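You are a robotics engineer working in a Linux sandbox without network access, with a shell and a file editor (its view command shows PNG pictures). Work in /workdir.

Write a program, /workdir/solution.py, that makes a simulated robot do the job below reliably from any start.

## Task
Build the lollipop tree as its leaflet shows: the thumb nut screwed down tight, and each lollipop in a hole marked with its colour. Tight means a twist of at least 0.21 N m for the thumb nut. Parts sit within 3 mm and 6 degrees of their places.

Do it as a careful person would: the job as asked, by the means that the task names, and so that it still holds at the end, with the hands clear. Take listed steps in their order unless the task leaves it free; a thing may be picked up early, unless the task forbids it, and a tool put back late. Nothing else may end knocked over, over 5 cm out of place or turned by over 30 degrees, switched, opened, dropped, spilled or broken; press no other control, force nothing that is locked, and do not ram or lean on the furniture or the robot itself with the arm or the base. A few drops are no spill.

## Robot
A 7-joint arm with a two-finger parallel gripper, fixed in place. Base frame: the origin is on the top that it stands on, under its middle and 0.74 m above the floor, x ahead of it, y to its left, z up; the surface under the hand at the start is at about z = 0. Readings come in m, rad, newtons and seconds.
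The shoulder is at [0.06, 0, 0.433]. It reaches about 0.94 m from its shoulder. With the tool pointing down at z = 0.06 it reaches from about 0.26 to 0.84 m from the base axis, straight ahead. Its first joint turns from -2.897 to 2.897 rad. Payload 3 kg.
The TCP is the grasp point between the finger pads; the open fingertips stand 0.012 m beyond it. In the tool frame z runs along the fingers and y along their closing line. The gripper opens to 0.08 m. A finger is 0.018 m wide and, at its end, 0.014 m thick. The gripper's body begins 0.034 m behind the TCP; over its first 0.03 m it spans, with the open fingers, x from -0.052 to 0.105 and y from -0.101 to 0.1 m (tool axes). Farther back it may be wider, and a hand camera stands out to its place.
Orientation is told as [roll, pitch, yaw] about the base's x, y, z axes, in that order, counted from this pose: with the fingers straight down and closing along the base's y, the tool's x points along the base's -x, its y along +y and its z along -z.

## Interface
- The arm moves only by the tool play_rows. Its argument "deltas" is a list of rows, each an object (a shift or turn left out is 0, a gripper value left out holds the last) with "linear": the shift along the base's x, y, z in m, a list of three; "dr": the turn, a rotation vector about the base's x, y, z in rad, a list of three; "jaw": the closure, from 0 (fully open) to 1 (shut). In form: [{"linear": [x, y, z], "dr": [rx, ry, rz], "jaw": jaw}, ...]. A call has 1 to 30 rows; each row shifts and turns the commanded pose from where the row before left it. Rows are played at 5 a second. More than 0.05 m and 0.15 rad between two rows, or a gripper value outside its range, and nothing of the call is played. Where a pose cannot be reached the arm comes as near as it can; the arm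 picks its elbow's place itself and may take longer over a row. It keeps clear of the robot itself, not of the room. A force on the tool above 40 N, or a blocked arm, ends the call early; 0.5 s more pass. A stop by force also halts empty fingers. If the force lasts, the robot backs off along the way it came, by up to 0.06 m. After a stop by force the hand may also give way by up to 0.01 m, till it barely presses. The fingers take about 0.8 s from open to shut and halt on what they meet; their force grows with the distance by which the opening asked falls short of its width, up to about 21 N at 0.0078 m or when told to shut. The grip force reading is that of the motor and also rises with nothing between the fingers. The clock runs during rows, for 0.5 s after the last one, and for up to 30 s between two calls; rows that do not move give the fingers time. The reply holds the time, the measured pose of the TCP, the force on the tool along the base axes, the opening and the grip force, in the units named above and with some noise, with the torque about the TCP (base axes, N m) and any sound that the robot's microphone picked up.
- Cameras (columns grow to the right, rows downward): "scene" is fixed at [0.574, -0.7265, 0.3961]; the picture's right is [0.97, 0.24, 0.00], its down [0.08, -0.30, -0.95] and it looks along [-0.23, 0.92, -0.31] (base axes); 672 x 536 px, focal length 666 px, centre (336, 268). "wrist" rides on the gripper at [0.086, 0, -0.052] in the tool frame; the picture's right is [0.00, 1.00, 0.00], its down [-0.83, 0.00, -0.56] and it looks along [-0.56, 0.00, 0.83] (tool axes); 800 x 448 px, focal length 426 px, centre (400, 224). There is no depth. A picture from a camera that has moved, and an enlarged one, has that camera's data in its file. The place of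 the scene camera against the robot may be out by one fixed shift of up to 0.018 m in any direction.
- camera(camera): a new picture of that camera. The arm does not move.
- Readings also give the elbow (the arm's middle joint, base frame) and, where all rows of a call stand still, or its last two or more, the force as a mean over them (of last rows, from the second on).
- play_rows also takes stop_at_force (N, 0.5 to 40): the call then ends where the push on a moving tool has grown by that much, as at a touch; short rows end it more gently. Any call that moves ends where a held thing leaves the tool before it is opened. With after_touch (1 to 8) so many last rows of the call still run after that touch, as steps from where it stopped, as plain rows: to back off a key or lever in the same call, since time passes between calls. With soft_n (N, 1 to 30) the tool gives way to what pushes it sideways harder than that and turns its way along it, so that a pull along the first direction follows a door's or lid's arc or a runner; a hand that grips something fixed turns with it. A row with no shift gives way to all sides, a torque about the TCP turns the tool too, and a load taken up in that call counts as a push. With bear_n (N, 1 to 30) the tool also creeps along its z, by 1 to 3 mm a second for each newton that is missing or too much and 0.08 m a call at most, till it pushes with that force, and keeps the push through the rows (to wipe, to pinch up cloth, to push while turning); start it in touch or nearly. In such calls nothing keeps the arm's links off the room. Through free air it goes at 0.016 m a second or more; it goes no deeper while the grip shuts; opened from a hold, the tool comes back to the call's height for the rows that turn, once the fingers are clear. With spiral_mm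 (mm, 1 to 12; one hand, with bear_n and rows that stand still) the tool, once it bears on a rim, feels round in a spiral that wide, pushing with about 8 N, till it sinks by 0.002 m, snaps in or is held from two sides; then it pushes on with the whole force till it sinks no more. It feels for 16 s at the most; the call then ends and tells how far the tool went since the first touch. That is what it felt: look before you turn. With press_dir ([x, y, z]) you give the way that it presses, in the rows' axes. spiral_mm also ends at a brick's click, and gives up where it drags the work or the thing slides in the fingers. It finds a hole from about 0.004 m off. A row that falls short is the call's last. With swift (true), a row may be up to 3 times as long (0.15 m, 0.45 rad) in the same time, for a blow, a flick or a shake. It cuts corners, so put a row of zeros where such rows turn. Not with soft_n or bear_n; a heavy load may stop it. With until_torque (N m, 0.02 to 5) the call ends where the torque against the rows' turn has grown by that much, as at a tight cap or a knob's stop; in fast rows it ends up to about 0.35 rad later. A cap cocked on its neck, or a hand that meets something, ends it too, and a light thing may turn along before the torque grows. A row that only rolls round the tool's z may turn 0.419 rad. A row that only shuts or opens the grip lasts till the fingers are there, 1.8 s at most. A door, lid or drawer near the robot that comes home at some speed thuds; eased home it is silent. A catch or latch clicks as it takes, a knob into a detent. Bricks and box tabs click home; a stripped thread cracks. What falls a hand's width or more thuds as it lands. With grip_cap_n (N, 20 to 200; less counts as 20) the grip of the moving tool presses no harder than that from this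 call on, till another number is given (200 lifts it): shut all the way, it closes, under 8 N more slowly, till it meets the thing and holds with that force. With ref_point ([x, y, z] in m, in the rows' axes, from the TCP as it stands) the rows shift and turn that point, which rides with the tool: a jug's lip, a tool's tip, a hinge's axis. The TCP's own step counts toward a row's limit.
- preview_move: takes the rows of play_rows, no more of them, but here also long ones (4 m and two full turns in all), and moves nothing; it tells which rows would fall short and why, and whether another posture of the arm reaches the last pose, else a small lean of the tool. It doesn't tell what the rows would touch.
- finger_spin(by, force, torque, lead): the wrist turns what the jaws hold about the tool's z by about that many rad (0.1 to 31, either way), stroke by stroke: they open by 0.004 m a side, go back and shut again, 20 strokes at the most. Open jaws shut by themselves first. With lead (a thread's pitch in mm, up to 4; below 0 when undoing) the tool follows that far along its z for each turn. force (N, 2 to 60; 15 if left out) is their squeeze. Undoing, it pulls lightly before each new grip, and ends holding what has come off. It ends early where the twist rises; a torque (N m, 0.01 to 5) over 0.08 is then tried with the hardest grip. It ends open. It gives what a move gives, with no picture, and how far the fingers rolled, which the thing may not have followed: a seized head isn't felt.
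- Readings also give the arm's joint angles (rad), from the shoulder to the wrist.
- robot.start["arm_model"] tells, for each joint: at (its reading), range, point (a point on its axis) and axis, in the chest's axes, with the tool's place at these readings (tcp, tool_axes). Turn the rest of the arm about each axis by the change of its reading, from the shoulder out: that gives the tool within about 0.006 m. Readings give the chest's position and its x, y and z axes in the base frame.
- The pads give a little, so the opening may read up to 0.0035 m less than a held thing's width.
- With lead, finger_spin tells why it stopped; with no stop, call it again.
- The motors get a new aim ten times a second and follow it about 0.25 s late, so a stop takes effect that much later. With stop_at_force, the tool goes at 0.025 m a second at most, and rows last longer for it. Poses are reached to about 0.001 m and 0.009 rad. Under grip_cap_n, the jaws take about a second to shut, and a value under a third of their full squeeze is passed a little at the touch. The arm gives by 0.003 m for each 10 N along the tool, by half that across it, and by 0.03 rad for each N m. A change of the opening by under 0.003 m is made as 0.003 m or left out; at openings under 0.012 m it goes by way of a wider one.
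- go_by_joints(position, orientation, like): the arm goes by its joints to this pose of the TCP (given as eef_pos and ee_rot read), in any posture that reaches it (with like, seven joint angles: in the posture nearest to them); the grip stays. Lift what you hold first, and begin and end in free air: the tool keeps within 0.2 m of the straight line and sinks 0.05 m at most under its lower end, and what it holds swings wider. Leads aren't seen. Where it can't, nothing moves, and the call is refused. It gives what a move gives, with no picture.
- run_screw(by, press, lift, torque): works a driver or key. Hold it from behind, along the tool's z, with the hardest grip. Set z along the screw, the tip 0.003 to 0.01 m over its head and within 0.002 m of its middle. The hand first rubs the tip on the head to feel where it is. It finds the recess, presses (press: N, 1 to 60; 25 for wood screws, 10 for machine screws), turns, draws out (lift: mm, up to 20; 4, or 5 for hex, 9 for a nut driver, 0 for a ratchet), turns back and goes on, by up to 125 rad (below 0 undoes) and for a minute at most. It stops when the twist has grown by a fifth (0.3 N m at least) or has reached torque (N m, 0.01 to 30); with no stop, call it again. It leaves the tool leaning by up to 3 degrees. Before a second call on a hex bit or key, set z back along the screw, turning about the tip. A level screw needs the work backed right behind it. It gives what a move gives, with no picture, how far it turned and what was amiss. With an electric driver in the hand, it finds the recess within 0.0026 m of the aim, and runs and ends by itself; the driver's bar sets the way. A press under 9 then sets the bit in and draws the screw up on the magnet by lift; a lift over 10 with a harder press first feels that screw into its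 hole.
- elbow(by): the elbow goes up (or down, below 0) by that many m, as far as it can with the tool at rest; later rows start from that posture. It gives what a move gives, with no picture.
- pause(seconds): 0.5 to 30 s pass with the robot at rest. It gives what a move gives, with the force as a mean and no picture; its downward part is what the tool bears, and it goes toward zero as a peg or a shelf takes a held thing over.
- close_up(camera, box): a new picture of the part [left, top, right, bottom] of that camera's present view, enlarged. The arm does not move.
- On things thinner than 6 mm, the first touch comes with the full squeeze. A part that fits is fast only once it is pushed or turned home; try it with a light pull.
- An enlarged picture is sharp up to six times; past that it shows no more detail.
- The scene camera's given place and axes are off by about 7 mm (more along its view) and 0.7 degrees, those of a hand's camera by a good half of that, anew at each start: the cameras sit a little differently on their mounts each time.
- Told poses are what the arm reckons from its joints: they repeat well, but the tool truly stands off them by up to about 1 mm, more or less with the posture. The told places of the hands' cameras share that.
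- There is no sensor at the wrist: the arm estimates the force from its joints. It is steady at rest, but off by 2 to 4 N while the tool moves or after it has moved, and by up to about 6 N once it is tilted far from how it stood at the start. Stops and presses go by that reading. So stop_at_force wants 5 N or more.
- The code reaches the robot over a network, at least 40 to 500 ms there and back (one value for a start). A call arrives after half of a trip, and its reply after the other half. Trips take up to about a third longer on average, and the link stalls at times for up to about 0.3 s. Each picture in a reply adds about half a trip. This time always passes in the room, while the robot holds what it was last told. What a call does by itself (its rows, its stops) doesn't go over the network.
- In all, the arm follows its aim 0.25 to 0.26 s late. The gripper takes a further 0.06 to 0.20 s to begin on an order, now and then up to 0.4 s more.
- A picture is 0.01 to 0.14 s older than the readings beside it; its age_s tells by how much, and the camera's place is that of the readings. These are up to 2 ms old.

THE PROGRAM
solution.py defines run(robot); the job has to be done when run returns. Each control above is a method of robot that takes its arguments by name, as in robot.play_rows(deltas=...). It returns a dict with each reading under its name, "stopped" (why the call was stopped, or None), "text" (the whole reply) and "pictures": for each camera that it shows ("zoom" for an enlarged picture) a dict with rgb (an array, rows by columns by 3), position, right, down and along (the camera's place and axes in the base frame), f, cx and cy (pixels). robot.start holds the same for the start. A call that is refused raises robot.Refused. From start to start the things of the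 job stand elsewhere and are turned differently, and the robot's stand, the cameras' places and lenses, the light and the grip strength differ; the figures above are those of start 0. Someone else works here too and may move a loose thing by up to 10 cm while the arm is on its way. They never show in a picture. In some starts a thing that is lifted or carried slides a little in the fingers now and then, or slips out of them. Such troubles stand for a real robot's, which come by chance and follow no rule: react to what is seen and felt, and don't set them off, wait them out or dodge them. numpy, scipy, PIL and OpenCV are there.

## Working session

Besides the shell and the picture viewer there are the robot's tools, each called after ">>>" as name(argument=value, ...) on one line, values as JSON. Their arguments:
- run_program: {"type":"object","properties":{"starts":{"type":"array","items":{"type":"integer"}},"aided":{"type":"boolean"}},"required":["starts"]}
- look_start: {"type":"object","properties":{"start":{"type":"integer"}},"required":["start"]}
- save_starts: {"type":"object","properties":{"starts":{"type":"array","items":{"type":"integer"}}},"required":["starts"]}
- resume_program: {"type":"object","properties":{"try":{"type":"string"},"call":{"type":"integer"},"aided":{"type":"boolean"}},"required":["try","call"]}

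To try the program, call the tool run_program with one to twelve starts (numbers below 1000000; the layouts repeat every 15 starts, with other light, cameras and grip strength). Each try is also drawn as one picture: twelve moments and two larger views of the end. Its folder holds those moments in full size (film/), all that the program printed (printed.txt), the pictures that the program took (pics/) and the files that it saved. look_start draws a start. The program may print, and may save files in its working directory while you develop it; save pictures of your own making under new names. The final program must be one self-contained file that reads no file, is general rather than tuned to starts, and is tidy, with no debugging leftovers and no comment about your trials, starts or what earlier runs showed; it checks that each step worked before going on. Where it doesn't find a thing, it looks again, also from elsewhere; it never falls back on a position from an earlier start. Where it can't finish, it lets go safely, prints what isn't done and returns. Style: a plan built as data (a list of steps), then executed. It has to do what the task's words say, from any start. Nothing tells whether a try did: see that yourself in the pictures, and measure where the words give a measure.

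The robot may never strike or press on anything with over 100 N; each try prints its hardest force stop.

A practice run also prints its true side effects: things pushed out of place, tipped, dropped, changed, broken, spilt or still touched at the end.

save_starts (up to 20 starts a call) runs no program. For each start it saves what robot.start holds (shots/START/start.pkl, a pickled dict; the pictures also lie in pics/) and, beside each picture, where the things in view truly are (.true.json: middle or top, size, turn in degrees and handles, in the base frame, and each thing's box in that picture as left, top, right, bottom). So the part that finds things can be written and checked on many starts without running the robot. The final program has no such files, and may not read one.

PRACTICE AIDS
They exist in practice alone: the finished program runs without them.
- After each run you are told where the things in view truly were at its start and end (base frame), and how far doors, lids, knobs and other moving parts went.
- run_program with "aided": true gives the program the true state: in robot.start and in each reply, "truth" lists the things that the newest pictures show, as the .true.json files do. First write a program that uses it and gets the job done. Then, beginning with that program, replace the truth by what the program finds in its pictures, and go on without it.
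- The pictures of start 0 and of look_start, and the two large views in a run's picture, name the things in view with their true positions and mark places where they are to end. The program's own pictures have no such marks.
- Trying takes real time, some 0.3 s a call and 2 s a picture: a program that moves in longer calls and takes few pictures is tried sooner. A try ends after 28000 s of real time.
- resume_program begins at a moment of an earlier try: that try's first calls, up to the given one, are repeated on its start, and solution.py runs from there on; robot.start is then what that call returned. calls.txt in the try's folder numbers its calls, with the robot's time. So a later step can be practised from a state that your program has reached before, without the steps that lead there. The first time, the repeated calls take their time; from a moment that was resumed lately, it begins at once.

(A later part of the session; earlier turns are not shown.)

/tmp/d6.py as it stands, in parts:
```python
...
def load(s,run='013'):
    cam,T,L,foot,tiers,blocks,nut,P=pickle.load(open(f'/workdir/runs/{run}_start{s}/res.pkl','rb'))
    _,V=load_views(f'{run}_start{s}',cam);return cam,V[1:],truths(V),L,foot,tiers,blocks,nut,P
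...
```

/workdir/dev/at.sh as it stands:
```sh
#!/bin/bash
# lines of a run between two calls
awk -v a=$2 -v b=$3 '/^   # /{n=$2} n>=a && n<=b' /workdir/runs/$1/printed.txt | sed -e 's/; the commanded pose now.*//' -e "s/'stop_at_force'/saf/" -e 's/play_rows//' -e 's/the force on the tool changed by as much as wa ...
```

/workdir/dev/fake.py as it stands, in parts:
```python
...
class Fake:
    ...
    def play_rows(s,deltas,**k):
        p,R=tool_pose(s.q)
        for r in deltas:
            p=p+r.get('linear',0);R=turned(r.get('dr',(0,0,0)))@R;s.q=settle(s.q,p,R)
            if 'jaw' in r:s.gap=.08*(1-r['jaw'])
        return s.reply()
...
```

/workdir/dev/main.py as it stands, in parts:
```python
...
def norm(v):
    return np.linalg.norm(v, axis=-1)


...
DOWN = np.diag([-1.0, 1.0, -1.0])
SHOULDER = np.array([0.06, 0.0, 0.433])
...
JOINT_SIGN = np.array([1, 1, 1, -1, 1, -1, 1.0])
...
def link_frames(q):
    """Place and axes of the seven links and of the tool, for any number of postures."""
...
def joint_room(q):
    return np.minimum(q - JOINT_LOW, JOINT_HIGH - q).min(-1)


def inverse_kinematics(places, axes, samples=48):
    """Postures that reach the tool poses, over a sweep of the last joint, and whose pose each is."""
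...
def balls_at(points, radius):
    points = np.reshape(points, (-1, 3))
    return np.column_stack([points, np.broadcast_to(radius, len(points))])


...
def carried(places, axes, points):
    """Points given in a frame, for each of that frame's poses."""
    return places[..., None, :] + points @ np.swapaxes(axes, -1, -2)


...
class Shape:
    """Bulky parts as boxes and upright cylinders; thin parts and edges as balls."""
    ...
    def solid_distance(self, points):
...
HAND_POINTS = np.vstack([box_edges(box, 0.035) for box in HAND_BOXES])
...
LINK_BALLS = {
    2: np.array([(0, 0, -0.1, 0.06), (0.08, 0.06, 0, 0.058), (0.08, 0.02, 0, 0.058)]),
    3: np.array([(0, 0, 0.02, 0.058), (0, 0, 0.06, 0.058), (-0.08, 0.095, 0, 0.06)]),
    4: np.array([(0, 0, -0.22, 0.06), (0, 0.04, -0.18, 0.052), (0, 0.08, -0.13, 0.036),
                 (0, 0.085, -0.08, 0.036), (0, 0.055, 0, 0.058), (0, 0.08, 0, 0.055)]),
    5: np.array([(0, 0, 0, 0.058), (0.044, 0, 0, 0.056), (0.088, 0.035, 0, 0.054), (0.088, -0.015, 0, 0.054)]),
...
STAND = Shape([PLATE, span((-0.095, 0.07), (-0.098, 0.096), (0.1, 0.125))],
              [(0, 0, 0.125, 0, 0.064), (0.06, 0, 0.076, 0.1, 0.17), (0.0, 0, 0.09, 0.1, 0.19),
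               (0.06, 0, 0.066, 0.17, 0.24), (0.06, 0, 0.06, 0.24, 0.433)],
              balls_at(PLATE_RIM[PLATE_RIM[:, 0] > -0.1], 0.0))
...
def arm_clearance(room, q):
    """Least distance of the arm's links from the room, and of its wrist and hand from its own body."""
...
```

```bash
cd /workdir; export OMP_NUM_THREADS=1 OPENBLAS_NUM_THREADS=1; python - <<'E'
import pickle,numpy as np,sys,glob
sys.path.insert(0,'/workdir/dev')
from main import *
np.set_printoptions(precision=3,suppress=True,linewidth=200)
Q={'play_rows':[],'go_by_joints':[]}
for d in glob.glob('/workdir/runs/01[46]*'):
  L=pickle.load(open(d+'/log.pkl','rb'));last=None
  for k,(n,a,r) in enumerate(L):
    if isinstance(r,dict) and 'joint angles' in r:
        q=np.array(r['joint angles'])
        if n in Q and not(n=='play_rows' and list(a['deltas'][0])==['jaw']): Q[n].append(q)
        if n=='play_rows' and list(a['deltas'][0])!=['jaw'] and (max(q[3],last[3])>2.89 or 'out of reach' in r['text'] or joint_room(q)<.05): print(d[-7:],k,len(a['deltas']),last,q,'OOR' if 'out of reach' in r['text'] else '')
        last=q
for n in Q: print(n,np.min(Q[n],0),np.max(Q[n],0))
print([j['range'] for j in L[0][2]['arm_model']['joints']] if 'joints' in L[0][2]['arm_model'] else L[0][2]['arm_model'])
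E
dev/at.sh 016_start16 284 292 330
```

```text
start16 104 5 [ 0.339  0.101 -1.087  3.032  0.97   0.108 -0.319] [ 0.009  0.379 -0.709  2.791  1.335  0.248 -0.6  ] 
start16 291 4 [ 0.71   0.876 -0.906  2.812 -2.602  0.579 -2.232] [ 0.976  0.78  -1.049  2.932 -2.496  0.49  -2.306] OOR
start16 399 3 [-1.85  -0.031  0.384  2.953  1.784  0.904 -2.878] [-1.841  0.272  0.326  2.843  1.873  0.862 -3.129] 
start16 401 4 [-1.841  0.272  0.326  2.843  1.873  0.862 -3.129] [-1.812 -0.031  0.347  2.951  1.777  0.902 -2.875] 
start16 404 3 [-1.829 -0.014  0.319  2.92   1.621  0.941 -2.855] [-1.815  0.267  0.279  2.822  1.714  0.887 -3.081] 
_start8 288 8 [ 1.735  1.011 -0.541  2.7    1.838 -0.185  0.421] [ 1.73   0.489 -0.728  2.74   2.199 -0.555 -0.276] 
_start8 455 8 [-2.231  1.47   0.925  2.58   2.405 -0.298  1.009] [-2.545  1.344  1.21   2.707  2.597 -0.55   0.998] 
start20 215 4 [ 1.553  0.794 -0.735  2.663  1.852 -0.253  0.014] [ 1.52   0.51  -0.663  2.637  2.119 -0.531 -0.335] 
start20 239 4 [-1.784  1.093  0.785  2.712 -1.37  -0.216 -0.883] [-2.288  1.08   1.115  2.957 -0.581  0.099 -1.653] 
start20 357 3 [-1.189  0.478  0.623  2.964 -2.665  0.744 -0.571] [-1.131  0.759  0.461  2.784 -2.766  0.85  -0.627] 
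start20 359 5 [-1.131  0.759  0.459  2.784 -2.766  0.848 -0.627] [-1.211  0.384  0.637  2.92  -2.641  0.609 -0.597] 
start20 425 3 [ 0.454 -0.147 -0.368  2.974 -2.161  0.517 -3.595] [ 0.499  0.162 -0.311  2.868 -2.358  0.576 -3.22 ] 
start20 432 4 [ 0.499  0.281 -0.272  2.826 -2.409  0.614 -3.103] [ 0.545 -0.045 -0.279  3.018 -2.168  0.6   -3.372] 
start20 534 5 [ 0.742  0.403  0.091  2.834 -1.569  1.222  0.873] [ 0.733 -0.106  0.124  3.021 -1.412  1.199  0.529] 
start24 114 1 [-2.677  0.318  1.719  2.894 -0.843  0.426 -0.504] [-2.313  0.208  1.363  2.89  -0.791  0.286 -0.531] 
start24 117 4 [-1.979  0.157  1.04   2.904 -0.716  0.204 -0.079] [-2.859  0.49   1.887  2.906 -0.911  0.6    0.04 ] 
start24 159 4 [ 0.14   0.284 -0.572  2.63  -2.604 -0.304 -1.019] [ 0.726  0.157 -1.11   2.621 -2.817 -0.464 -0.759] 
start24 280 2 [ 0.984  0.651 -0.185  2.684  2.365 -0.51  -0.606] [ 0.958  0.572 -0.176  2.712  2.372 -0.557 -0.641] 
start24 283 1 [ 1.075  0.644 -0.278  2.66   2.492 -0.574 -0.878] [ 1.075  0.712 -0.262  2.635  2.482 -0.529 -0.845] 
start24 288 5 [ 1.077  0.805 -0.237  2.59   2.477 -0.489 -0.801] [ 1.223  0.822 -0.552  2.416  2.854 -0.571 -1.361] 
start24 487 4 [-1.995  0.665  0.553  2.784 -2.553 -0.251  0.609] [-1.997  0.661  0.524  2.772 -2.571 -0.267  0.6  ] OOR
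start24 494 1 [-2.     0.658  0.529  2.78  -2.564 -0.264  0.593] [-2.     0.658  0.529  2.78  -2.564 -0.264  0.593] OOR
start24 500 9 [-1.986  0.644  0.532  2.775 -2.545 -0.279  0.595] [-2.033  0.578  0.705  2.498 -2.857 -0.574  1.07 ] OOR
start24 571 4 [-1.983  0.663  0.56   2.784 -2.546 -0.244  0.618] [-1.984  0.672  0.522  2.768 -2.569 -0.257  0.604] OOR
start24 572 1 [-1.984  0.672  0.522  2.768 -2.569 -0.257  0.604] [-1.984  0.67   0.524  2.77  -2.569 -0.257  0.604] OOR
start24 576 2 [-1.986  0.648  0.532  2.779 -2.56  -0.271  0.606] [-1.99   0.665  0.527  2.779 -2.562 -0.255  0.599] OOR
start24 577 1 [-1.99   0.665  0.527  2.779 -2.562 -0.255  0.599] [-1.99   0.665  0.527  2.779 -2.562 -0.255  0.599] OOR
start24 578 1 [-1.99   0.665  0.527  2.779 -2.562 -0.255  0.599] [-1.99   0.665  0.527  2.779 -2.562 -0.255  0.599] OOR
start24 584 10 [-1.974  0.653  0.532  2.773 -2.543 -0.267  0.6  ] [-2.025  0.574  0.7    2.496 -2.854 -0.574  1.07 ] OOR
start24 768 6 [-1.588  0.562  0.349  2.674 -2.578 -0.45   0.431] [-2.039  0.421  0.895  2.707 -2.855 -0.572  0.855] OOR
start24 851 2 [-2.004  0.658  0.557  2.777 -2.601 -0.26   0.66 ] [-2.002  0.658  0.546  2.772 -2.606 -0.265  0.656] OOR
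start24 859 4 [-2.     0.654  0.564  2.782 -2.585 -0.257  0.653] [-2.     0.656  0.543  2.773 -2.597 -0.265  0.644] OOR
start24 860 2 [-2.     0.656  0.543  2.773 -2.597 -0.265  0.644] [-2.002  0.656  0.543  2.773 -2.597 -0.265  0.644] OOR
start24 861 2 [-2.002  0.656  0.543  2.773 -2.597 -0.265  0.644] [-2.002  0.656  0.543  2.773 -2.597 -0.265  0.644] OOR
start24 864 2 [-2.005  0.635  0.552  2.782 -2.59  -0.278  0.644] [-2.005  0.644  0.545  2.78  -2.594 -0.271  0.641] OOR
start24 872 10 [-1.99   0.644  0.539  2.77  -2.581 -0.281  0.637] [-2.012  0.588  0.696  2.484 -2.859 -0.576  1.084] OOR
start24 985 8 [-1.972  0.654  0.525  2.773 -2.562 -0.274  0.614] [-1.922  0.654  0.585  2.412 -2.85  -0.576  1.035] 
start24 1050 8 [-2.004  0.667  0.541  2.777 -2.58  -0.26   0.613] [-1.918  0.653  0.56   2.423 -2.812 -0.571  0.974] 
start24 1107 6 [-0.801  0.358 -0.709  2.838  0.974  1.798 -0.072] [-0.873  0.581 -0.602  2.768  1.079  1.824 -0.222] OOR
start24 1108 4 [-0.873  0.581 -0.602  2.768  1.079  1.824 -0.222] [-0.873  0.579 -0.602  2.768  1.079  1.824 -0.222] OOR
start24 1247 4 [-1.972  0.574  0.621  2.803 -2.372 -0.354  0.201] [-2.264  0.41   0.894  2.758 -2.646 -0.572  0.531] 
start24 1296 3 [-1.991  0.347  0.489  2.944 -2.267 -0.452  0.777] [-2.077  0.663  0.443  2.88  -2.244 -0.213  0.59 ] 
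start24 1303 3 [-1.799  0.592  0.208  2.702 -2.302 -0.469  0.703] [-1.855  0.405  0.318  2.738 -2.424 -0.569  0.92 ] 
play_rows [-2.859 -0.609 -1.401  0.815 -2.859 -0.576 -3.515] [1.827 1.47  1.887 3.021 2.854 2.033 1.934]
go_by_joints [-2.751 -0.674 -1.497  0.826 -2.854 -0.576 -3.595] [1.815 1.326 1.965 3.032 2.735 2.222 2.026]
{'at': [-0.9266, 0.03351, -0.00908, 2.31099, 0.00035, 0.79674, -0.93654], 'range': [[-2.86234, 2.86234], [-1.72788, 1.72788], [-2.86234, 2.86234], [0.10472, 3.03687], [-2.86234, 2.86234], [-0.57596, 3.12414], [-3.64774, 2.07694]], 'point': [[0.06, 0.0, 0.0], [0.06, 0.0, 0.0], [0.0664, -0.0085, 0.3159], [0.1153, -0.0748, 0.3131], [0.3124, -0.3424, 0.1038], [0.3124, -0.3424, 0.1038], [0.3646, -0.4133, -0.0032]], 'axis': [[0.0, 0.0, 1.0], [0.7995, 0.6006, 0.0], [0.0201, -0.0268, 0.9994], [0.805, 0.5933, -0.0003], [0.4243, -0.576, -0.6988], [0.8051, 0.5931, -0.0001], [0.0001, -0.0003, -1.0]], 'slides': [False, False, False, False, False, False, False], 'tcp': [0.3646, -0.4133, -0.1032], 'tool_axes': [[-1.0, -0.0007, -0.0001], [-0.0007, 1.0, -0.0003], [0.0001, -0.0003, -1.0]]}
   # 284 go_by_joints {} t670 [ 0.2501 -0.2586  0.1663] F [-0.6  2.5 -1.5] g 0.0249 
< carry red [ 0.2506 -0.2607  0.12  ] c1.9 gap42 a54 f0 off[0 0 3] legs1/1 1.2s
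   # 285 camera
   # 286  {saf: 8, 'rows': 1} t671 [ 0.2501 -0.2588  0.1477] F [ 0.3  1.9 -1.7] g 0.0249 
   # 287 camera
> find_held_lollipop @287 red [-0.0002 -0.0001  0.0029]>[0.816 0.001 0.579]
< find_held_lollipop red [-0.0002  0.      0.0032]>[0.812 0.    0.583] 0.3s
  votes [1.36 1.37]
> follow_tree @287 large tier [ 0.2637 -0.3366  0.035 ] yaw9.8 tilt0.0
> look_again @287 large tier [ 0.2637 -0.3366  0.035 ] yaw9.8 tilt0.0
< look_again large tier [ 0.2641 -0.3371  0.0349] yaw10.2 tilt0.0 0.0s
< follow_tree large tier [ 0.2641 -0.3371  0.0349] yaw10.2 tilt0.0 0.0s
> put_tip_in @287 [ 0.2504 -0.2613  0.0544]
   # 288  {'rows': 2} t673 [ 0.2495 -0.2584  0.1415] F [ 0.2  2.2 -1.7] g 0.0249 
> press_down @288 [ 0.2495 -0.2584  0.1216] 0.002
   # 289  {saf: 6, 'rows': 13} t676 [ 0.2492 -0.2577  0.1211] F [-0.3  1.6 -0.6] g 0.0249 stopped in row 13: touch
< press_down -0.0014 0.0s
> let_go @289 red [ 0.2506 -0.2607  0.12  ] c1.9 gap42 a54 f0 off[0 0 3] legs1/1 red [ 0.2504 -0.2613  0.12  ]>[ 0.  0. -1.]
   # 290  {'rows': 1, 'jaw': 0.47} t677 [ 0.2492 -0.2577  0.121 ] F [-0.4  1.5 -1.6] g 0.042 
   # 291  {'rows': 4} t678 [ 0.2388 -0.2183  0.1494] F [-0.1  1.5 -1.7] g 0.042 out of reach, approached as far as the arm can: row 4 (row 4: the arm would meet the robot's body; short by 0.017 m and 0.0 rad)
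red lollipop 1 in its hole: the hand was stopped on its way out; looking again
===== the parts found @291
> survey @291
   # 292 go_by_joints {} t680 [ 0.4586 -0.0382  0.1301] F [ 0.1  2.7 -1. ] g 0.042 
```

```bash
cd /workdir; export OMP_NUM_THREADS=1 OPENBLAS_NUM_THREADS=1; cat > dev/own.py <<'E'
import pickle,numpy as np,sys,glob,re
sys.path.insert(0,'/workdir/dev')
from main import *
np.set_printoptions(precision=3,suppress=True,linewidth=200)
def parts(q):
    frames=link_frames(q[None]);out={}
    for k,b in list(LINK_BALLS.items())[2:]+[(7,balls_at(HAND_POINTS,0.006))]:
        P=carried(*frames[k],b[:,:3]);o=STAND.solid_distance(P)-b[:,3];off=P-SHOULDER;res=[o.min()]
        for link, low, high in ((1, -0.07, 0.07), (2, 0.0, 0.15),(2,0.15,.3)):
            axis = frames[link][1][:, None, :, 2];along = np.clip((off * axis).sum(-1), low, high)
            res.append((norm(off - along[..., None] * axis) - 0.06-b[:,3]).min())
        out[k]=np.round(np.array(res)*1e3).astype(int).tolist()
    return out
def rows():
  for d in sorted(glob.glob('/workdir/runs/01[4-9]*')+glob.glob('/workdir/runs/0[2-9]*')):
    try: L=pickle.load(open(d+'/log.pkl','rb'))
    except: continue
    for k,(n,a,r) in enumerate(L):
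        if isinstance(r,dict) and 'joint angles' in r: yield d[-11:],k,n,np.array(r['joint angles']),r['text']
if __name__=='__main__':
  R=list(rows());pickle.dump(R,open('/tmp/rows.pkl','wb'));seen=[]
  for d,k,n,q,t in R:
    if 'out of reach' in t:
        if any(np.abs(q-s).max()<.05 for s in seen): continue
        seen.append(q);print(d,k,q,re.findall(r'\((row.*)\)',t)[0][:110],parts(q))
  Q=np.array([q for d,k,n,q,t in R]);own=arm_clearance(Shape(),Q)[1];seen=[]
  for i in np.argsort(own)[:150]:
    d,k,n,q,t=R[i]
    if 'out of reach' in t or any(np.abs(q-s).max()<.1 for s in seen): continue
    seen.append(q);print('ok',d,k,n[:4],q,parts(q))
E
python dev/own.py | cut -c1-290
```

```text
016_start16 291 [ 0.976  0.78  -1.049  2.932 -2.496  0.49  -2.306] row 4: the arm would meet the robot's body; short by 0.017 m and 0.0 rad {4: [87, 27, 73, 74], 5: [16, 45, 79, 170], 6: [75, 131, 172, 276], 7: [41, 137, 170, 294]}
016_start24 487 [-1.997  0.661  0.524  2.772 -2.571 -0.267  0.6  ] row 4: the arm would meet the robot's body; short by 0.003 m and 0.0 rad {4: [75, 138, 103, 99], 5: [79, 71, 108, 144], 6: [72, 110, 149, 232], 7: [4, 66, 98, 212]}
016_start24 500 [-2.033  0.578  0.705  2.498 -2.857 -0.574  1.07 ] row 9: joint 5, 6 at its end (1 is at the shoulder); short by 0.017 m and 0.0 rad {4: [218, 194, 141, 127], 5: [173, 140, 177, 183], 6: [165, 148, 194, 238], 7: [83, 83, 130, 190]}
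016_start24 768 [-2.039  0.421  0.895  2.707 -2.855 -0.572  0.855] row 6: joint 5, 6 at its end (1 is at the shoulder); short by 0.015 m and 0.0 rad {4: [174, 142, 112, 106], 5: [114, 65, 120, 145], 6: [105, 73, 127, 201], 7: [27, 16, 62, 156]}
016_start24 851 [-2.002  0.658  0.546  2.772 -2.606 -0.265  0.656] row 2: the arm would meet the robot's body; short by 0.004 m and 0.0 rad {4: [80, 138, 103, 99], 5: [78, 69, 106, 143], 6: [71, 108, 147, 231], 7: [3, 64, 96, 211]}
016_start24 1107 [-0.873  0.581 -0.602  2.768  1.079  1.824 -0.222] row 3: the arm would meet the robot's body; short by 0.023 m and 0.035 rad {4: [174, 150, 103, 99], 5: [92, 148, 182, 222], 6: [77, 186, 199, 271], 7: [9, 145, 146, 197]}
ok 016_start24 866 play [-2.005  0.644  0.546  2.78  -2.594 -0.271  0.641] {4: [80, 136, 102, 98], 5: [77, 67, 105, 142], 6: [71, 105, 144, 229], 7: [3, 61, 93, 210]}
ok 016_start24 1300 play [-2.117  0.794  0.424  2.834 -2.262 -0.126  0.536] {4: [10, 103, 83, 84], 5: [65, 70, 109, 153], 6: [61, 126, 162, 248], 7: [6, 89, 121, 238]}
ok 016_start20 326 play [-2.396  1.18   0.986  2.875 -1.23   0.424 -1.079] {4: [59, 14, 63, 69], 5: [103, 93, 147, 202], 6: [177, 172, 228, 309], 7: [112, 121, 169, 268]}
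ok /014_start8 317 play [ 0.096  0.883  0.674  2.506  1.389  0.063 -0.037] {4: [168, 194, 140, 126], 5: [129, 224, 259, 270], 6: [96, 308, 336, 361], 7: [13, 268, 294, 341]}
ok 016_start24 742 play [-1.628  0.63   0.377  2.663 -2.609 -0.391  0.449] {4: [124, 169, 119, 111], 5: [109, 117, 139, 160], 6: [95, 139, 170, 236], 7: [10, 94, 113, 209]}
ok /015_start8 37 play [ 1.192  0.672  0.136  2.48  -2.297  0.414  1.428] {4: [96, 196, 142, 128], 5: [80, 213, 229, 252], 6: [60, 307, 317, 355], 7: [7, 305, 321, 371]}
ok 016_start24 1109 play [-0.824  0.351 -0.728  2.855  0.998  1.796 -0.077] {4: [164, 129, 90, 88], 5: [111, 113, 154, 206], 6: [94, 151, 168, 255], 7: [17, 103, 107, 185]}
ok 016_start20 515 go_b [ 1.127  0.194 -0.168  2.978 -1.522  1.278 -2.286] {4: [18, 33, 30, 48], 5: [92, 111, 114, 184], 6: [100, 170, 182, 283], 7: [47, 170, 189, 273]}
ok /015_start8 33 go_b [ 1.271  0.422  0.098  2.642 -2.133  0.332  1.321] {4: [137, 146, 112, 112], 5: [130, 172, 189, 225], 6: [93, 255, 264, 323], 7: [19, 247, 266, 339]}
ok 016_start20 434 play [ 0.546 -0.045 -0.278  3.018 -2.166  0.599 -3.374] {4: [40, 20, 41, 49], 5: [69, 82, 84, 177], 6: [107, 159, 161, 273], 7: [60, 126, 143, 262]}
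ok 016_start20 534 play [ 0.733 -0.106  0.124  3.021 -1.412  1.199  0.529] {4: [24, 20, 21, 41], 5: [97, 98, 100, 176], 6: [129, 167, 167, 276], 7: [69, 122, 145, 253]}
ok 016_start24 1247 play [-2.264  0.41   0.894  2.758 -2.646 -0.572  0.531] {4: [140, 124, 105, 100], 5: [107, 54, 112, 140], 6: [103, 64, 122, 198], 7: [34, 11, 58, 160]}
ok 016_start24 1296 play [-2.077  0.663  0.443  2.88  -2.244 -0.213  0.59 ] {4: [20, 88, 74, 75], 5: [66, 57, 96, 141], 6: [62, 104, 143, 233], 7: [12, 66, 97, 220]}
ok 016_start24 715 play [ 0.248  0.707  0.183  2.552 -1.969  0.279 -2.733] {4: [112, 161, 123, 122], 5: [110, 204, 226, 247], 6: [88, 280, 297, 341], 7: [17, 252, 263, 333]}
ok 016_start24 737 go_b [-1.669  0.353  0.475  2.751 -2.585 -0.574  0.529] {4: [135, 145, 106, 101], 5: [108, 82, 117, 142], 6: [99, 90, 128, 202], 7: [19, 35, 63, 162]}
ok 016_start20 355 go_b [-1.189  0.478  0.623  2.964 -2.665  0.744 -0.571] {4: [48, 85, 73, 73], 5: [22, 39, 76, 181], 6: [54, 154, 182, 286], 7: [34, 182, 194, 288]}
```

```bash
cd /workdir; cp solution.py dev/wrapper.py; head -3 runs/016_start24/calls.txt; sed -n 114,118p runs/016_start24/calls.txt | cut -c1-200; cat > solution.py <<'E'
import numpy as np
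def show(n,r): print(n,r['eef_pos'],r['ee_rot'],r['ft_force'],r['moment'],r['joint angles'],r['stopped'])
def run(robot):
    show('s',robot.start)
    for k in range(3):
        show('still',robot.play_rows(deltas=[{}]*5))
    for k in range(6):
        r=robot.play_rows(deltas=[{'dr':[0,0,-0.25]}]);show(k,r)
        if r['stopped']: break
    r=robot.finger_spin(by=3,force=15,torque=0.3,lead=1.25);show('spin',r)
    r=robot.play_rows(deltas=[{'jaw':0.3}]);show('open',r)
E
```

```text
1 1.5 s play_rows
2 3.6 s go_by_joints
3 5.8 s go_by_joints
114 234.7 s play_rows
115 236.9 s play_rows
116 240.8 s finger_spin
117 242.8 s play_rows
118 243.0 s camera
```

>>> resume_program(try="016_start24", call=115)

```text
start 24: the program ran to its end; ended at 267 s after 11 calls; force stops 0; side effects: none; picture: runs/017_start24/film.png
truly, at the start (base frame, m): lollipop tree foot middle [0.303, -0.22, 0.079], turned 82.0 degrees; large tier middle [0.25, -0.03, 0.03], turned -91.0 degrees; small tier middle [0.113, -0.38, 0.025], turned 77.0 degrees; red lollipop middle [0.363, -0.65, 0.008], turned -84.0 degrees; yellow lollipop middle [0.476, 0.135, 0.008], turned 55.0 degrees; red lollipop middle [0.491, -0.396, 0.009], turned -50.0 degrees; yellow lollipop middle [0.479, -0.22, 0.008], turned -36.0 degrees; red lollipop middle [0.094, -0.248, 0.008], turned -175.0 degrees; yellow lollipop middle [0.198, -0.185, 0.008], turned -107.0 degrees; red lollipop middle [0.35, 0.12, 0.009], turned -136.0 degrees; yellow lollipop middle [0.412, -0.323, 0.008], turned -95.0 degrees; green lollipop middle [0.492, -0.451, 0.047], turned -25.0 degrees; green lollipop middle [0.224, -0.585, 0.009], turned -95.0 degrees; green lollipop middle [0.241, -0.332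, 0.008], turned -48.0 degrees; green lollipop middle [0.408, -0.264, 0.008], turned -70.0 degrees; thumb nut middle [0.098, -0.524, 0.013], turned -156.0 degrees
truly, at the end (base frame, m): lollipop tree foot middle [0.289, -0.208, 0.079], turned -2.0 degrees; large tier middle [0.289, -0.207, 0.065], turned 177.0 degrees; small tier middle [0.289, -0.208, 0.12], turned -3.0 degrees; red lollipop middle [0.363, -0.65, 0.008], turned -84.0 degrees; yellow lollipop middle [0.476, 0.135, 0.008], turned 55.0 degrees; red lollipop middle [0.491, -0.396, 0.009], turned -50.0 degrees; yellow lollipop middle [0.27, 0.204, 0.009], turned 173.0 degrees; red lollipop middle [0.094, -0.248, 0.008], turned -175.0 degrees; yellow lollipop middle [0.24, -0.45, 0.008], turned -3.0 degrees; red lollipop middle [0.329, 0.134, 0.009], turned 125.0 degrees; yellow lollipop middle [0.412, -0.323, 0.008], turned -95.0 degrees; green lollipop middle [0.492, -0.451, 0.047], turned -25.0 degrees; green lollipop middle [0.224, -0.585, 0.009], turned -95.0 degrees; green lollipop middle [0.241, -0.332, 0.008], turned -48.0 degrees; thumb nut middle [0.289, -0.208, 0.165], turned 106.0 degrees; long lollipop block middle [0.44, -0.01, 0.014], turned -90.0 degrees
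s [0.3038, -0.2199, 0.1688] [-0.002, -0.002, 0.347] [1.8, 3.1, 0.7] [-0.26, 0.08, 0.14] [-2.08, 0.23, 1.112, 2.868, -0.892, 0.265, -0.454] stopped in row 8: the force on the tool changed by as much as was asked; the commanded pose now lies on the row's line, as far along as the tool got
still [0.3037, -0.2199, 0.1688] [-0.002, -0.002, 0.347] [6.2, 3.8, -0.3] [-0.27, 0.11, 0.14] [-2.08, 0.23, 1.112, 2.868, -0.892, 0.264, -0.454] None
still [0.3037, -0.22, 0.1688] [-0.002, -0.003, 0.349] [6.2, 3.8, -0.4] [-0.25, 0.11, 0.14] [-2.08, 0.23, 1.112, 2.868, -0.892, 0.264, -0.454] None
still [0.3037, -0.22, 0.1688] [-0.002, -0.003, 0.349] [6.0, 3.8, -0.5] [-0.26, 0.1, 0.13] [-2.082, 0.23, 1.112, 2.868, -0.892, 0.264, -0.456] None
0 [0.3036, -0.2202, 0.1687] [-0.003, -0.003, 0.105] [-0.9, 5.3, 16.4] [-0.1, 0.18, -0.13] [-2.018, 0.199, 1.065, 2.876, -0.824, 0.237, -0.258] None
1 [0.3028, -0.2206, 0.1686] [-0.002, -0.002, -0.147] [-5.4, 6.4, 20.9] [0.03, 0.22, -0.03] [-1.962, 0.175, 1.023, 2.887, -0.747, 0.218, -0.065] None
2 [0.3028, -0.2203, 0.1686] [-0.005, -0.003, -0.394] [-2.3, 1.7, 4.2] [0.24, -0.08, -0.17] [-1.888, 0.15, 0.969, 2.896, -0.682, 0.201, 0.141] None
3 [0.3025, -0.2209, 0.1685] [-0.002, 0.002, -0.647] [-7.5, 6.8, 21.5] [0.23, 0.14, -0.13] [-1.869, 0.145, 0.958, 2.896, -0.642, 0.202, 0.361] None
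4 [0.3024, -0.221, 0.1685] [-0.004, -0.004, -0.901] [-2.2, -2.6, 2.3] [0.19, -0.12, -0.12] [-1.791, 0.127, 0.892, 2.904, -0.59, 0.183, 0.579] None
5 [0.3023, -0.221, 0.1685] [-0.003, 0.0, -1.152] [-2.4, -1.8, 0.2] [-0.15, -0.09, -0.14] [-1.73, 0.115, 0.848, 2.908, -0.518, 0.182, 0.778] None
spin [0.2927, -0.2108, 0.1649] [-0.002, -0.005, -2.054] [-0.8, 0.9, -0.8] [-0.08, -0.04, -0.11] [-1.185, 0.063, 0.382, 2.965, -0.244, 0.122, 1.494] None
open [0.2927, -0.2108, 0.1649] [-0.002, -0.005, -2.054] [-0.9, 0.9, -0.8] [-0.08, -0.04, -0.11] [-1.185, 0.063, 0.382, 2.965, -0.244, 0.122, 1.494] None
```

```bash
cd /workdir; cat > solution.py <<'E'
import numpy as np
def show(n,r): print(n,r['eef_pos'],r['ee_rot'],r['ft_force'],r['moment'],r['joint angles'],r['stopped'])
def run(robot):
    r=robot.play_rows(deltas=[{'jaw':0.4}]);show('open',r)
    for k in range(6):
        r=robot.play_rows(deltas=[{'dr':[0,0,-0.25]}]);show(k,r)
        if r['stopped']: break
    r=robot.play_rows(deltas=[{'dr':[0,0,0.25]}]*6);show('back',r)
    r=robot.finger_spin(by=6,force=15,torque=0.3,lead=1.25);show('spin',r)
    r=robot.play_rows(deltas=[{'jaw':0.3}]);show('open',r)
E
export OMP_NUM_THREADS=1; python - <<'E'
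import sys;sys.path.insert(0,'/workdir/dev')
from main import *
np.set_printoptions(precision=3,suppress=True,linewidth=200)
def J(q):
    f=link_frames(np.array(q));s=np.array([x[1][:,2] for x in f[:7]])*JOINT_SIGN[:,None];l=f[-1][0]-np.array([x[0] for x in f[:7]])
    return np.hstack([np.cross(s,l),s]).T
for q in ([-2.08, 0.23, 1.112, 2.868, -0.892, 0.265, -0.454],[-1.962, 0.175, 1.023, 2.887, -0.747, 0.218, -0.065],[-0.967, 0.173, -0.051, 2.733, 0.03, 0.236, 0.873],[-0.098, 0.182, 0.091, 2.724, -0.087, 0.237, 1.122],[0.106, 0.126, -0.168, 2.855, 0.087, 0.176, -0.826],[ 0.394,0.325,-0.876,2.67,-2.368,-0.358,0.374],[0.813, -0.169, 0.033, 2.684, 0.009, 0.627, 0.838]):
    P=np.linalg.pinv(J(q).T);print(q,norm(P))
E
```

```text
[-2.08, 0.23, 1.112, 2.868, -0.892, 0.265, -0.454] [ 7.091  4.203 27.911  3.612  1.776  0.907]
[-1.962, 0.175, 1.023, 2.887, -0.747, 0.218, -0.065] [ 7.567  4.382 33.651  4.599  1.641  0.91 ]
[-0.967, 0.173, -0.051, 2.733, 0.03, 0.236, 0.873] [3.512 3.783 4.861 2.749 4.227 0.955]
[-0.098, 0.182, 0.091, 2.724, -0.087, 0.237, 1.122] [3.82  3.466 5.247 4.663 1.728 0.951]
[0.106, 0.126, -0.168, 2.855, 0.087, 0.176, -0.826] [3.787 3.812 7.877 6.145 2.029 0.912]
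[0.394, 0.325, -0.876, 2.67, -2.368, -0.358, 0.374] [ 4.702  5.222 14.287  3.192  3.171  0.825]
[0.813, -0.169, 0.033, 2.684, 0.009, 0.627, 0.838] [3.505 3.706 4.132 1.902 1.94  0.989]
```

>>> resume_program(try="016_start24", call=115)

```text
start 24: the program ran to its end; ended at 253 s after 10 calls; force stops 1, the hardest at 40 N; side effects: none; picture: runs/018_start24/film.png
truly, at the start (base frame, m): lollipop tree foot middle [0.303, -0.22, 0.079], turned 82.0 degrees; large tier middle [0.25, -0.03, 0.03], turned -91.0 degrees; small tier middle [0.113, -0.38, 0.025], turned 77.0 degrees; red lollipop middle [0.363, -0.65, 0.008], turned -84.0 degrees; yellow lollipop middle [0.476, 0.135, 0.008], turned 55.0 degrees; red lollipop middle [0.491, -0.396, 0.009], turned -50.0 degrees; yellow lollipop middle [0.479, -0.22, 0.008], turned -36.0 degrees; red lollipop middle [0.094, -0.248, 0.008], turned -175.0 degrees; yellow lollipop middle [0.198, -0.185, 0.008], turned -107.0 degrees; red lollipop middle [0.35, 0.12, 0.009], turned -136.0 degrees; yellow lollipop middle [0.412, -0.323, 0.008], turned -95.0 degrees; green lollipop middle [0.492, -0.451, 0.047], turned -25.0 degrees; green lollipop middle [0.224, -0.585, 0.009], turned -95.0 degrees; green lollipop middle [0.241, -0.332, 0.008], turned -48.0 degrees; green lollipop middle [0.408, -0.264, 0.008], turned -70.0 degrees; thumb nut middle [0.098, -0.524, 0.013], turned -156.0 degrees
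truly, at the end (base frame, m): lollipop tree foot middle [0.302, -0.22, 0.079], turned 81.0 degrees; large tier middle [0.302, -0.221, 0.065], turned -99.0 degrees; small tier middle [0.302, -0.221, 0.12], turned 81.0 degrees; red lollipop middle [0.363, -0.65, 0.008], turned -84.0 degrees; red lollipop middle [0.491, -0.396, 0.009], turned -50.0 degrees; yellow lollipop middle [0.27, 0.204, 0.009], turned 173.0 degrees; red lollipop middle [0.094, -0.248, 0.008], turned -175.0 degrees; yellow lollipop middle [0.24, -0.45, 0.008], turned -3.0 degrees; red lollipop middle [0.329, 0.134, 0.009], turned 125.0 degrees; yellow lollipop middle [0.412, -0.323, 0.008], turned -95.0 degrees; green lollipop middle [0.492, -0.451, 0.047], turned -25.0 degrees; green lollipop middle [0.224, -0.585, 0.009], turned -95.0 degrees; green lollipop middle [0.241, -0.332, 0.008], turned -48.0 degrees; thumb nut middle [0.302, -0.22, 0.165], turned -54.0 degrees; long lollipop block middle [0.44, -0.01, 0.014], turned -90.0 degrees; wide lollipop block middle [0.375, -0.47, 0.014], turned -90.0 degrees
open [0.3021, -0.2204, 0.1688] [-0.002, -0.002, 0.347] [0.9, 2.0, 0.1] [-0.28, 0.06, 0.16] [-2.086, 0.229, 1.114, 2.869, -0.89, 0.264, -0.457] None
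0 [0.3021, -0.2202, 0.1687] [-0.002, -0.002, 0.099] [1.4, 0.8, 0.2] [-0.1, 0.19, 0.01] [-2.028, 0.197, 1.072, 2.88, -0.817, 0.237, -0.26] None
1 [0.3027, -0.2207, 0.1689] [-0.001, -0.002, -0.157] [0.2, 1.5, -0.2] [-0.07, 0.11, 0.03] [-1.962, 0.173, 1.023, 2.887, -0.742, 0.218, -0.058] None
2 [0.3028, -0.2205, 0.1688] [0.0, -0.002, -0.398] [-0.4, 1.2, 0.2] [-0.14, 0.06, -0.12] [-1.897, 0.154, 0.976, 2.894, -0.672, 0.202, 0.134] None
3 [0.3028, -0.2205, 0.1689] [0.0, -0.002, -0.647] [-0.4, 0.1, -0.6] [-0.12, 0.05, -0.22] [-1.854, 0.141, 0.946, 2.899, -0.628, 0.194, 0.353] None
4 [0.3026, -0.2205, 0.1687] [0.002, -0.002, -0.901] [-0.1, 1.6, 0.3] [-0.06, 0.02, -0.15] [-1.785, 0.126, 0.892, 2.906, -0.562, 0.182, 0.559] None
5 [0.3025, -0.2208, 0.1688] [-0.002, 0.003, -1.152] [-0.6, 0.6, -0.4] [-0.08, -0.11, -0.1] [-1.723, 0.113, 0.846, 2.909, -0.492, 0.182, 0.761] None
back [0.3028, -0.2203, 0.169] [-0.002, 0.002, 0.352] [0.5, 1.2, -1.3] [-0.06, 0.19, -0.11] [-2.082, 0.23, 1.114, 2.866, -0.89, 0.269, -0.459] None
spin [0.3021, -0.2201, 0.1685] [0.0, -0.005, -0.811] [-1.5, 2.3, 0.1] [-0.09, 0.01, 0.04] [-1.782, 0.122, 0.887, 2.909, -0.567, 0.176, 0.471] the force on the tool passed its limit at 40 N (the readings are from after the stop); the commanded pose is now the measured one
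open [0.3021, -0.2201, 0.1685] [0.0, -0.005, -0.811] [0.0, 1.2, -1.2] [-0.1, -0.04, 0.07] [-1.78, 0.122, 0.887, 2.909, -0.567, 0.176, 0.473] None
```

```bash
cd /workdir; export OMP_NUM_THREADS=1; python - <<'E'
import sys;sys.path.insert(0,'/workdir/dev')
from main import *
import pickle
np.set_printoptions(precision=2,suppress=True,linewidth=200)
def gain(q):
    f=link_frames(np.array(q));s=np.stack([x[1][...,2] for x in f[:7]],1)*JOINT_SIGN[:,None];l=f[-1][0][:,None]-np.stack([np.broadcast_to(x[0],f[-1][0].shape) for x in f[:7]],1)
    Jt=np.concatenate([np.cross(s,l),s],-1)
    return norm(np.linalg.pinv(Jt))[:,:3].max(1)
for r in (.26,.28,.30,.32,.33,.34,.35,.36,.37,.38,.40,.45):
    q,o=inverse_kinematics(np.array([[.06+r,0,.165]]),DOWN[None],1500);q=q[(q[:,1]>-.5)]
    n=q[np.abs(q[:,4])<1.57];f=q[np.abs(q[:,4])>=1.57]
    out=[]
    for t in (0,.4,.8,1.1,1.4):
        if len(n):
            k=np.abs(n[:,2]-t).argmin()
            if abs(n[k,2]-t)<.1: out.append('q3 %.1f: q4 %.2f g %.0f'%(t,n[k,3],gain(n[k:k+1])[0]))
    print(r,out,'flipped',(gain(f).min().round(),f[gain(f).argmin()]) if len(f) else None)
R=pickle.load(open('/tmp/rows.pkl','rb'));Q=np.array([q for d,k,n,q,t in R if n=='play_rows']);g=gain(Q);print(np.percentile(g,[50,75,90,95,99,100]))
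for b in range(15):
    T=pickle.load(open(f'/workdir/dev/bench{b}.pkl','rb'))[2];f=[t for t in T if t.name=='foot'][0];print(b,f.place[:2],norm((f.place-SHOULDER)[:2]).round(3),end='; ')
E
```

```text
0.26 ['q3 1.4: q4 2.98 g 11'] flipped (np.float64(6.0), array([ 2.16,  1.62, -1.27,  3.01,  1.87,  1.58, -0.86]))
0.28 ['q3 1.4: q4 2.93 g 10'] flipped (np.float64(6.0), array([-2.07,  1.62,  1.3 ,  2.95, -1.84,  1.57,  0.88]))
0.3 ['q3 0.0: q4 3.01 g 7', 'q3 0.4: q4 3.01 g 33', 'q3 0.8: q4 3.00 g 70', 'q3 1.1: q4 2.96 g 50', 'q3 1.4: q4 2.87 g 8'] flipped (np.float64(5.0), array([ 1.99,  1.63, -1.33,  2.89,  1.82,  1.56, -0.9 ]))
0.32 ['q3 0.0: q4 2.95 g 6', 'q3 0.4: q4 2.95 g 24', 'q3 0.8: q4 2.93 g 39', 'q3 1.1: q4 2.88 g 27', 'q3 1.4: q4 2.81 g 7'] flipped (np.float64(5.0), array([ 1.92,  1.63, -1.35,  2.82,  1.8 ,  1.55, -0.91]))
0.33 ['q3 0.0: q4 2.92 g 6', 'q3 0.4: q4 2.92 g 21', 'q3 0.8: q4 2.89 g 32', 'q3 1.1: q4 2.84 g 22', 'q3 1.4: q4 2.78 g 7'] flipped (np.float64(5.0), array([-1.89,  1.63,  1.36,  2.79, -1.79,  1.55,  0.91]))
0.34 ['q3 0.0: q4 2.89 g 6', 'q3 0.4: q4 2.89 g 18', 'q3 0.8: q4 2.86 g 26', 'q3 1.1: q4 2.81 g 18', 'q3 1.4: q4 2.75 g 6'] flipped (np.float64(5.0), array([ 1.86,  1.64, -1.36,  2.76,  1.79,  1.56, -0.91]))
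0.35 ['q3 0.0: q4 2.86 g 6', 'q3 0.4: q4 2.86 g 16', 'q3 0.8: q4 2.82 g 23', 'q3 1.1: q4 2.77 g 16', 'q3 1.4: q4 2.72 g 6'] flipped (np.float64(4.0), array([-0.22,  0.43,  0.29,  2.31,  2.85, -0.43, -2.83]))
0.36 ['q3 0.0: q4 2.83 g 5', 'q3 0.4: q4 2.82 g 14', 'q3 0.8: q4 2.79 g 20', 'q3 1.1: q4 2.74 g 14', 'q3 1.4: q4 2.69 g 6'] flipped (np.float64(4.0), array([-1.8 ,  1.63,  1.38,  2.7 , -1.77,  1.54,  0.92]))
0.37 ['q3 0.0: q4 2.80 g 5', 'q3 0.4: q4 2.79 g 13', 'q3 0.8: q4 2.76 g 17', 'q3 1.1: q4 2.71 g 12', 'q3 1.4: q4 2.66 g 5'] flipped (np.float64(4.0), array([-1.77,  1.63,  1.39,  2.67, -1.76,  1.54,  0.92]))
0.38 ['q3 0.0: q4 2.77 g 5', 'q3 0.4: q4 2.76 g 12', 'q3 0.8: q4 2.73 g 15', 'q3 1.1: q4 2.68 g 11', 'q3 1.4: q4 2.64 g 5'] flipped (np.float64(4.0), array([-1.72,  1.56,  1.39,  2.64, -1.72,  1.47,  0.92]))
0.4 ['q3 0.0: q4 2.71 g 5', 'q3 0.4: q4 2.70 g 10', 'q3 0.8: q4 2.66 g 12', 'q3 1.1: q4 2.61 g 9', 'q3 1.4: q4 2.58 g 5'] flipped (np.float64(4.0), array([ 1.64,  1.43, -1.38,  2.58,  1.65,  1.35, -0.93]))
0.45 ['q3 0.0: q4 2.55 g 4', 'q3 0.4: q4 2.54 g 7', 'q3 0.8: q4 2.50 g 8', 'q3 1.1: q4 2.45 g 6', 'q3 1.4: q4 2.42 g 4'] flipped (np.float64(4.0), array([ 1.52,  1.45, -1.39,  2.42,  1.63,  1.37, -0.9 ]))
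[ 5.02  6.12  9.54 12.83 19.46 32.94]
0 [0.27 0.17] 0.273; 1 [ 0.22 -0.27] 0.313; 2 [ 0.28 -0.2 ] 0.302; 3 [ 0.32 -0.16] 0.303; 4 [ 0.39 -0.06] 0.331; 5 [0.45 0.  ] 0.395; 6 [ 0.32 -0.26] 0.368; 7 [0.39 0.09] 0.347; 8 [ 0.41 -0.03] 0.349; 9 [ 0.3  -0.22] 0.327; 10 [0.42 0.02] 0.362; 11 [ 0.29 -0.27] 0.35; 12 [ 0.29 -0.16] 0.282; 13 [0.41 0.03] 0.355; 14 [0.35 0.1 ] 0.31; 
```

```bash
cd /workdir; dev/at.sh 016_start20 127 172 150 | grep -v look_again | head -90
```

```text
   # 127  {'rows': 4} t401 [0.4547 0.0042 0.2185] F [ 0.   0.2 -0.9] g 0.0473 
   # 128 camera
> follow_tree @128 large tier [0.4554 0.0046 0.035 ] yaw37.6 tilt0.0
< follow_tree large tier [0.4551 0.0043 0.0358] yaw36.8 tilt0.0 0.1s
> follow_tree @128 small tier [0.4551 0.0043 0.095 ] yaw36.8 tilt0.0
< follow_tree small tier [0.4553 0.0043 0.0958] yaw36.9 tilt0.0 0.0s
===== green lollipop 1 in its hole @128
> pick_for_planting @128 green
< pick_for_planting green [ 0.5505 -0.324   0.0129] c1.1 gap42 a48 f0 off[-3  0  5] legs1/1 2.2s
> take @128 green [ 0.5505 -0.324   0.0129] c1.1 gap42 a48 f0 off[-3  0  5] legs1/1
> approach @128 green [ 0.5505 -0.324   0.0129] c1.1 gap42 a48 f0 off[-3  0  5] legs1/1
   # 129  {'rows': 1, 'jaw': 0.47} t405 [0.4547 0.0039 0.2182] F [-0.1 -0.1 -0.9] g 0.0424 
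   # 130 go_by_joints {} t407 [ 0.5211 -0.1492  0.1621] F [ 0.5  0.7 -0.2] g 0.0424 
   # 131 go_by_joints {} t410 [ 0.5144 -0.3095  0.0768] F [-1.4  0.5 -2.3] g 0.0424 
   # 132 camera
   # 133  {saf: 8, 'rows': 3} t413 [ 0.5482 -0.3241  0.0188] F [-0.6  0.5 -1.5] g 0.0424 
< approach green [ 0.5493 -0.3238  0.0129]>[ 0.917 -0.376 -0.135] 0.1s
   # 134  {'rows': 1, 'jaw': 1.0} t414 [ 0.5483 -0.324   0.0189] F [-0.4  0.5 -1.6] g 0.0249 
   # 135  {'rows': 5} t416 [ 0.5482 -0.323   0.0985] F [-1.5  0.  -1.4] g 0.0249 
   # 136 camera
> find_held_lollipop @136 green [-0.0026  0.      0.0055]>[0.754 0.002 0.657]
< find_held_lollipop green [-0.0032 -0.0001  0.0055]>[ 0.772 -0.     0.635] 0.2s
  votes [1.56 1.56]
> carry @136
   # 137 go_by_joints REFUSED it found no way there; nothing moved
   # 138 go_by_joints REFUSED it found no way there; nothing moved
   # 139 go_by_joints {} t418 [ 0.49   -0.248   0.1051] F [-1.   0.2 -0.8] g 0.0249 
   # 140 go_by_joints {} t419 [ 0.4364 -0.2047  0.1431] F [-1.   0.9 -1.1] g 0.0249 
   # 141 go_by_joints {} t422 [ 0.3748 -0.1507  0.2655] F [-1.2  0.7 -0.9] g 0.0249 
   # 142 go_by_joints {} t424 [0.4142 0.0152 0.2261] F [-0.6 -0.1 -1.8] g 0.0249 
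< carry green [0.4177 0.0097 0.18  ] c0.6 gap42 a50 f0 off[-3  0  5] legs1/1 0.4s
   # 143 camera
   # 144  {saf: 8, 'rows': 1} t425 [0.4141 0.0141 0.2062] F [-2.3  0.2 -0.2] g 0.0249 
   # 145 camera
> find_held_lollipop @145 green [-0.0032 -0.0001  0.0055]>[ 0.772 -0.     0.635]
< find_held_lollipop green [-0.0033 -0.      0.0054]>[ 0.774 -0.003  0.633] 0.3s
  votes [1.48 1.49]
> follow_tree @145 small tier [0.4553 0.0043 0.095 ] yaw36.9 tilt0.0
< follow_tree small tier [0.4544 0.0034 0.0959] yaw36.8 tilt0.0 0.0s
> put_tip_in @145 [0.4168 0.0088 0.1154]
   # 146  {'rows': 2} t427 [0.4131 0.0145 0.2005] F [-1.9 -0.1 -0.2] g 0.0249 
> press_down @146 [0.4131 0.0145 0.1816] 0.002
   # 147  {saf: 6, 'rows': 13} t428 [0.413  0.0142 0.1959] F [-2.1  0.3 -0.5] g 0.0249 stopped in row 4: touch
< press_down 0.0144 0.0s
   # 148  {'rows': 1} t429 [0.413  0.0144 0.2015] F [-1.6  0.2 -1.8] g 0.0249 
> press_down @148 [0.413  0.0144 0.1826] 0.002
   # 149  {saf: 6, 'rows': 13} t430 [0.4132 0.0142 0.1959] F [-1.7  0.5 -1.1] g 0.0249 stopped in row 5: touch
< press_down 0.0134 0.0s
   # 150  {'rows': 1} t431 [0.4129 0.0142 0.2014] F [-1.7  0.6 -2. ] g 0.0249 
   # 151  {'rows': 1} t432 [0.4147 0.0115 0.2013] F [-2.2  1.9 -1.2] g 0.0249 
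> press_down @151 [0.4147 0.0115 0.1824] 0.002
   # 152  {saf: 6, 'rows': 13} t434 [0.4145 0.0126 0.1976] F [-2.1  1.3  0. ] g 0.0249 stopped in row 4: touch
< press_down 0.0153 0.0s
   # 153  {'rows': 1} t434 [0.4145 0.0113 0.2023] F [-1.3  1.6 -2.3] g 0.0249 
   # 154  {'rows': 2} t435 [0.4108 0.0177 0.2019] F [-1.5  0.9 -1. ] g 0.0249 
   # 155  {'rows': 1} t436 [0.4098 0.0177 0.201 ] F [-1.7  1.  -0.8] g 0.0249 
> press_down @155 [0.4098 0.0177 0.1821] 0.002
   # 156  {saf: 6, 'rows': 13} t438 [0.4098 0.018  0.1974] F [-2.1  1.4  0.1] g 0.0249 stopped in row 4: touch
< press_down 0.0154 0.0s
   # 157  {'rows': 1} t438 [0.4096 0.0177 0.2031] F [-1.9  1.4 -2. ] g 0.0249 
   # 158  {'rows': 3} t440 [0.4174 0.0088 0.2009] F [-1.4  1.6 -2.2] g 0.0249 
> press_down @158 [0.4174 0.0088 0.182 ] 0.002
   # 159  {saf: 6, 'rows': 13} t441 [0.4171 0.0086 0.1977] F [-1.2  1.1 -0.1] g 0.0249 stopped in row 4: touch
< press_down 0.0158 0.0s
   # 160  {'rows': 1} t442 [0.4171 0.0089 0.2028] F [-0.9  0.1 -2.7] g 0.0249 
   # 161  {'rows': 4} t443 [0.4085 0.0208 0.2012] F [-0.7 -0.8 -2.2] g 0.0249 
> press_down @161 [0.4085 0.0208 0.1823] 0.002
   # 162  {saf: 6, 'rows': 13} t445 [0.4086 0.0205 0.1977] F [-1.2  0.1 -0.2] g 0.0249 stopped in row 4: touch
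< press_down 0.0155 0.0s
   # 163  {'rows': 1} t446 [0.4084 0.0205 0.2031] F [-0.3  0.2 -2.2] g 0.0249 
   # 164  {'rows': 2} t446 [0.4149 0.0166 0.2009] F [-1.2  1.3 -2.1] g 0.0249 
> press_down @164 [0.4149 0.0166 0.182 ] 0.002
   # 165  {saf: 6, 'rows': 13} t448 [0.414  0.0158 0.1963] F [-1.7  1.  -0.9] g 0.0249 stopped in row 5: touch
< press_down 0.0144 0.0s
   # 166  {'rows': 1} t449 [0.4151 0.0166 0.2016] F [-0.6  2.7 -3. ] g 0.0249 
   # 167  {'rows': 2} t450 [0.41   0.0127 0.2014] F [-0.3  2.9 -2.6] g 0.0249 
> press_down @167 [0.41   0.0127 0.1825] 0.002
   # 168  {saf: 6, 'rows': 13} t451 [0.4103 0.0126 0.1977] F [-1.1  1.2 -0.9] g 0.0249 stopped in row 4: touch
< press_down 0.0153 0.0s
   # 169  {'rows': 1} t452 [0.4091 0.0119 0.2027] F [-1.4  0.1 -2.4] g 0.0249 
green lollipop 1 in its hole: the green lollipop did not find its hole; looking again
===== the parts found @169
   # 170  {'rows': 2} t453 [0.4137 0.0138 0.2257] F [-1.7  1.  -2.3] g 0.0249 
> put_down @170
   # 171 go_by_joints {} t456 [ 0.3517 -0.0915  0.2609] F [-1.3  1.8 -1.1] g 0.0249 
   # 172 go_by_joints {} t458 [ 0.6168 -0.1328  0.1635] F [-0.2  0.6 -1.2] g 0.0249 
```

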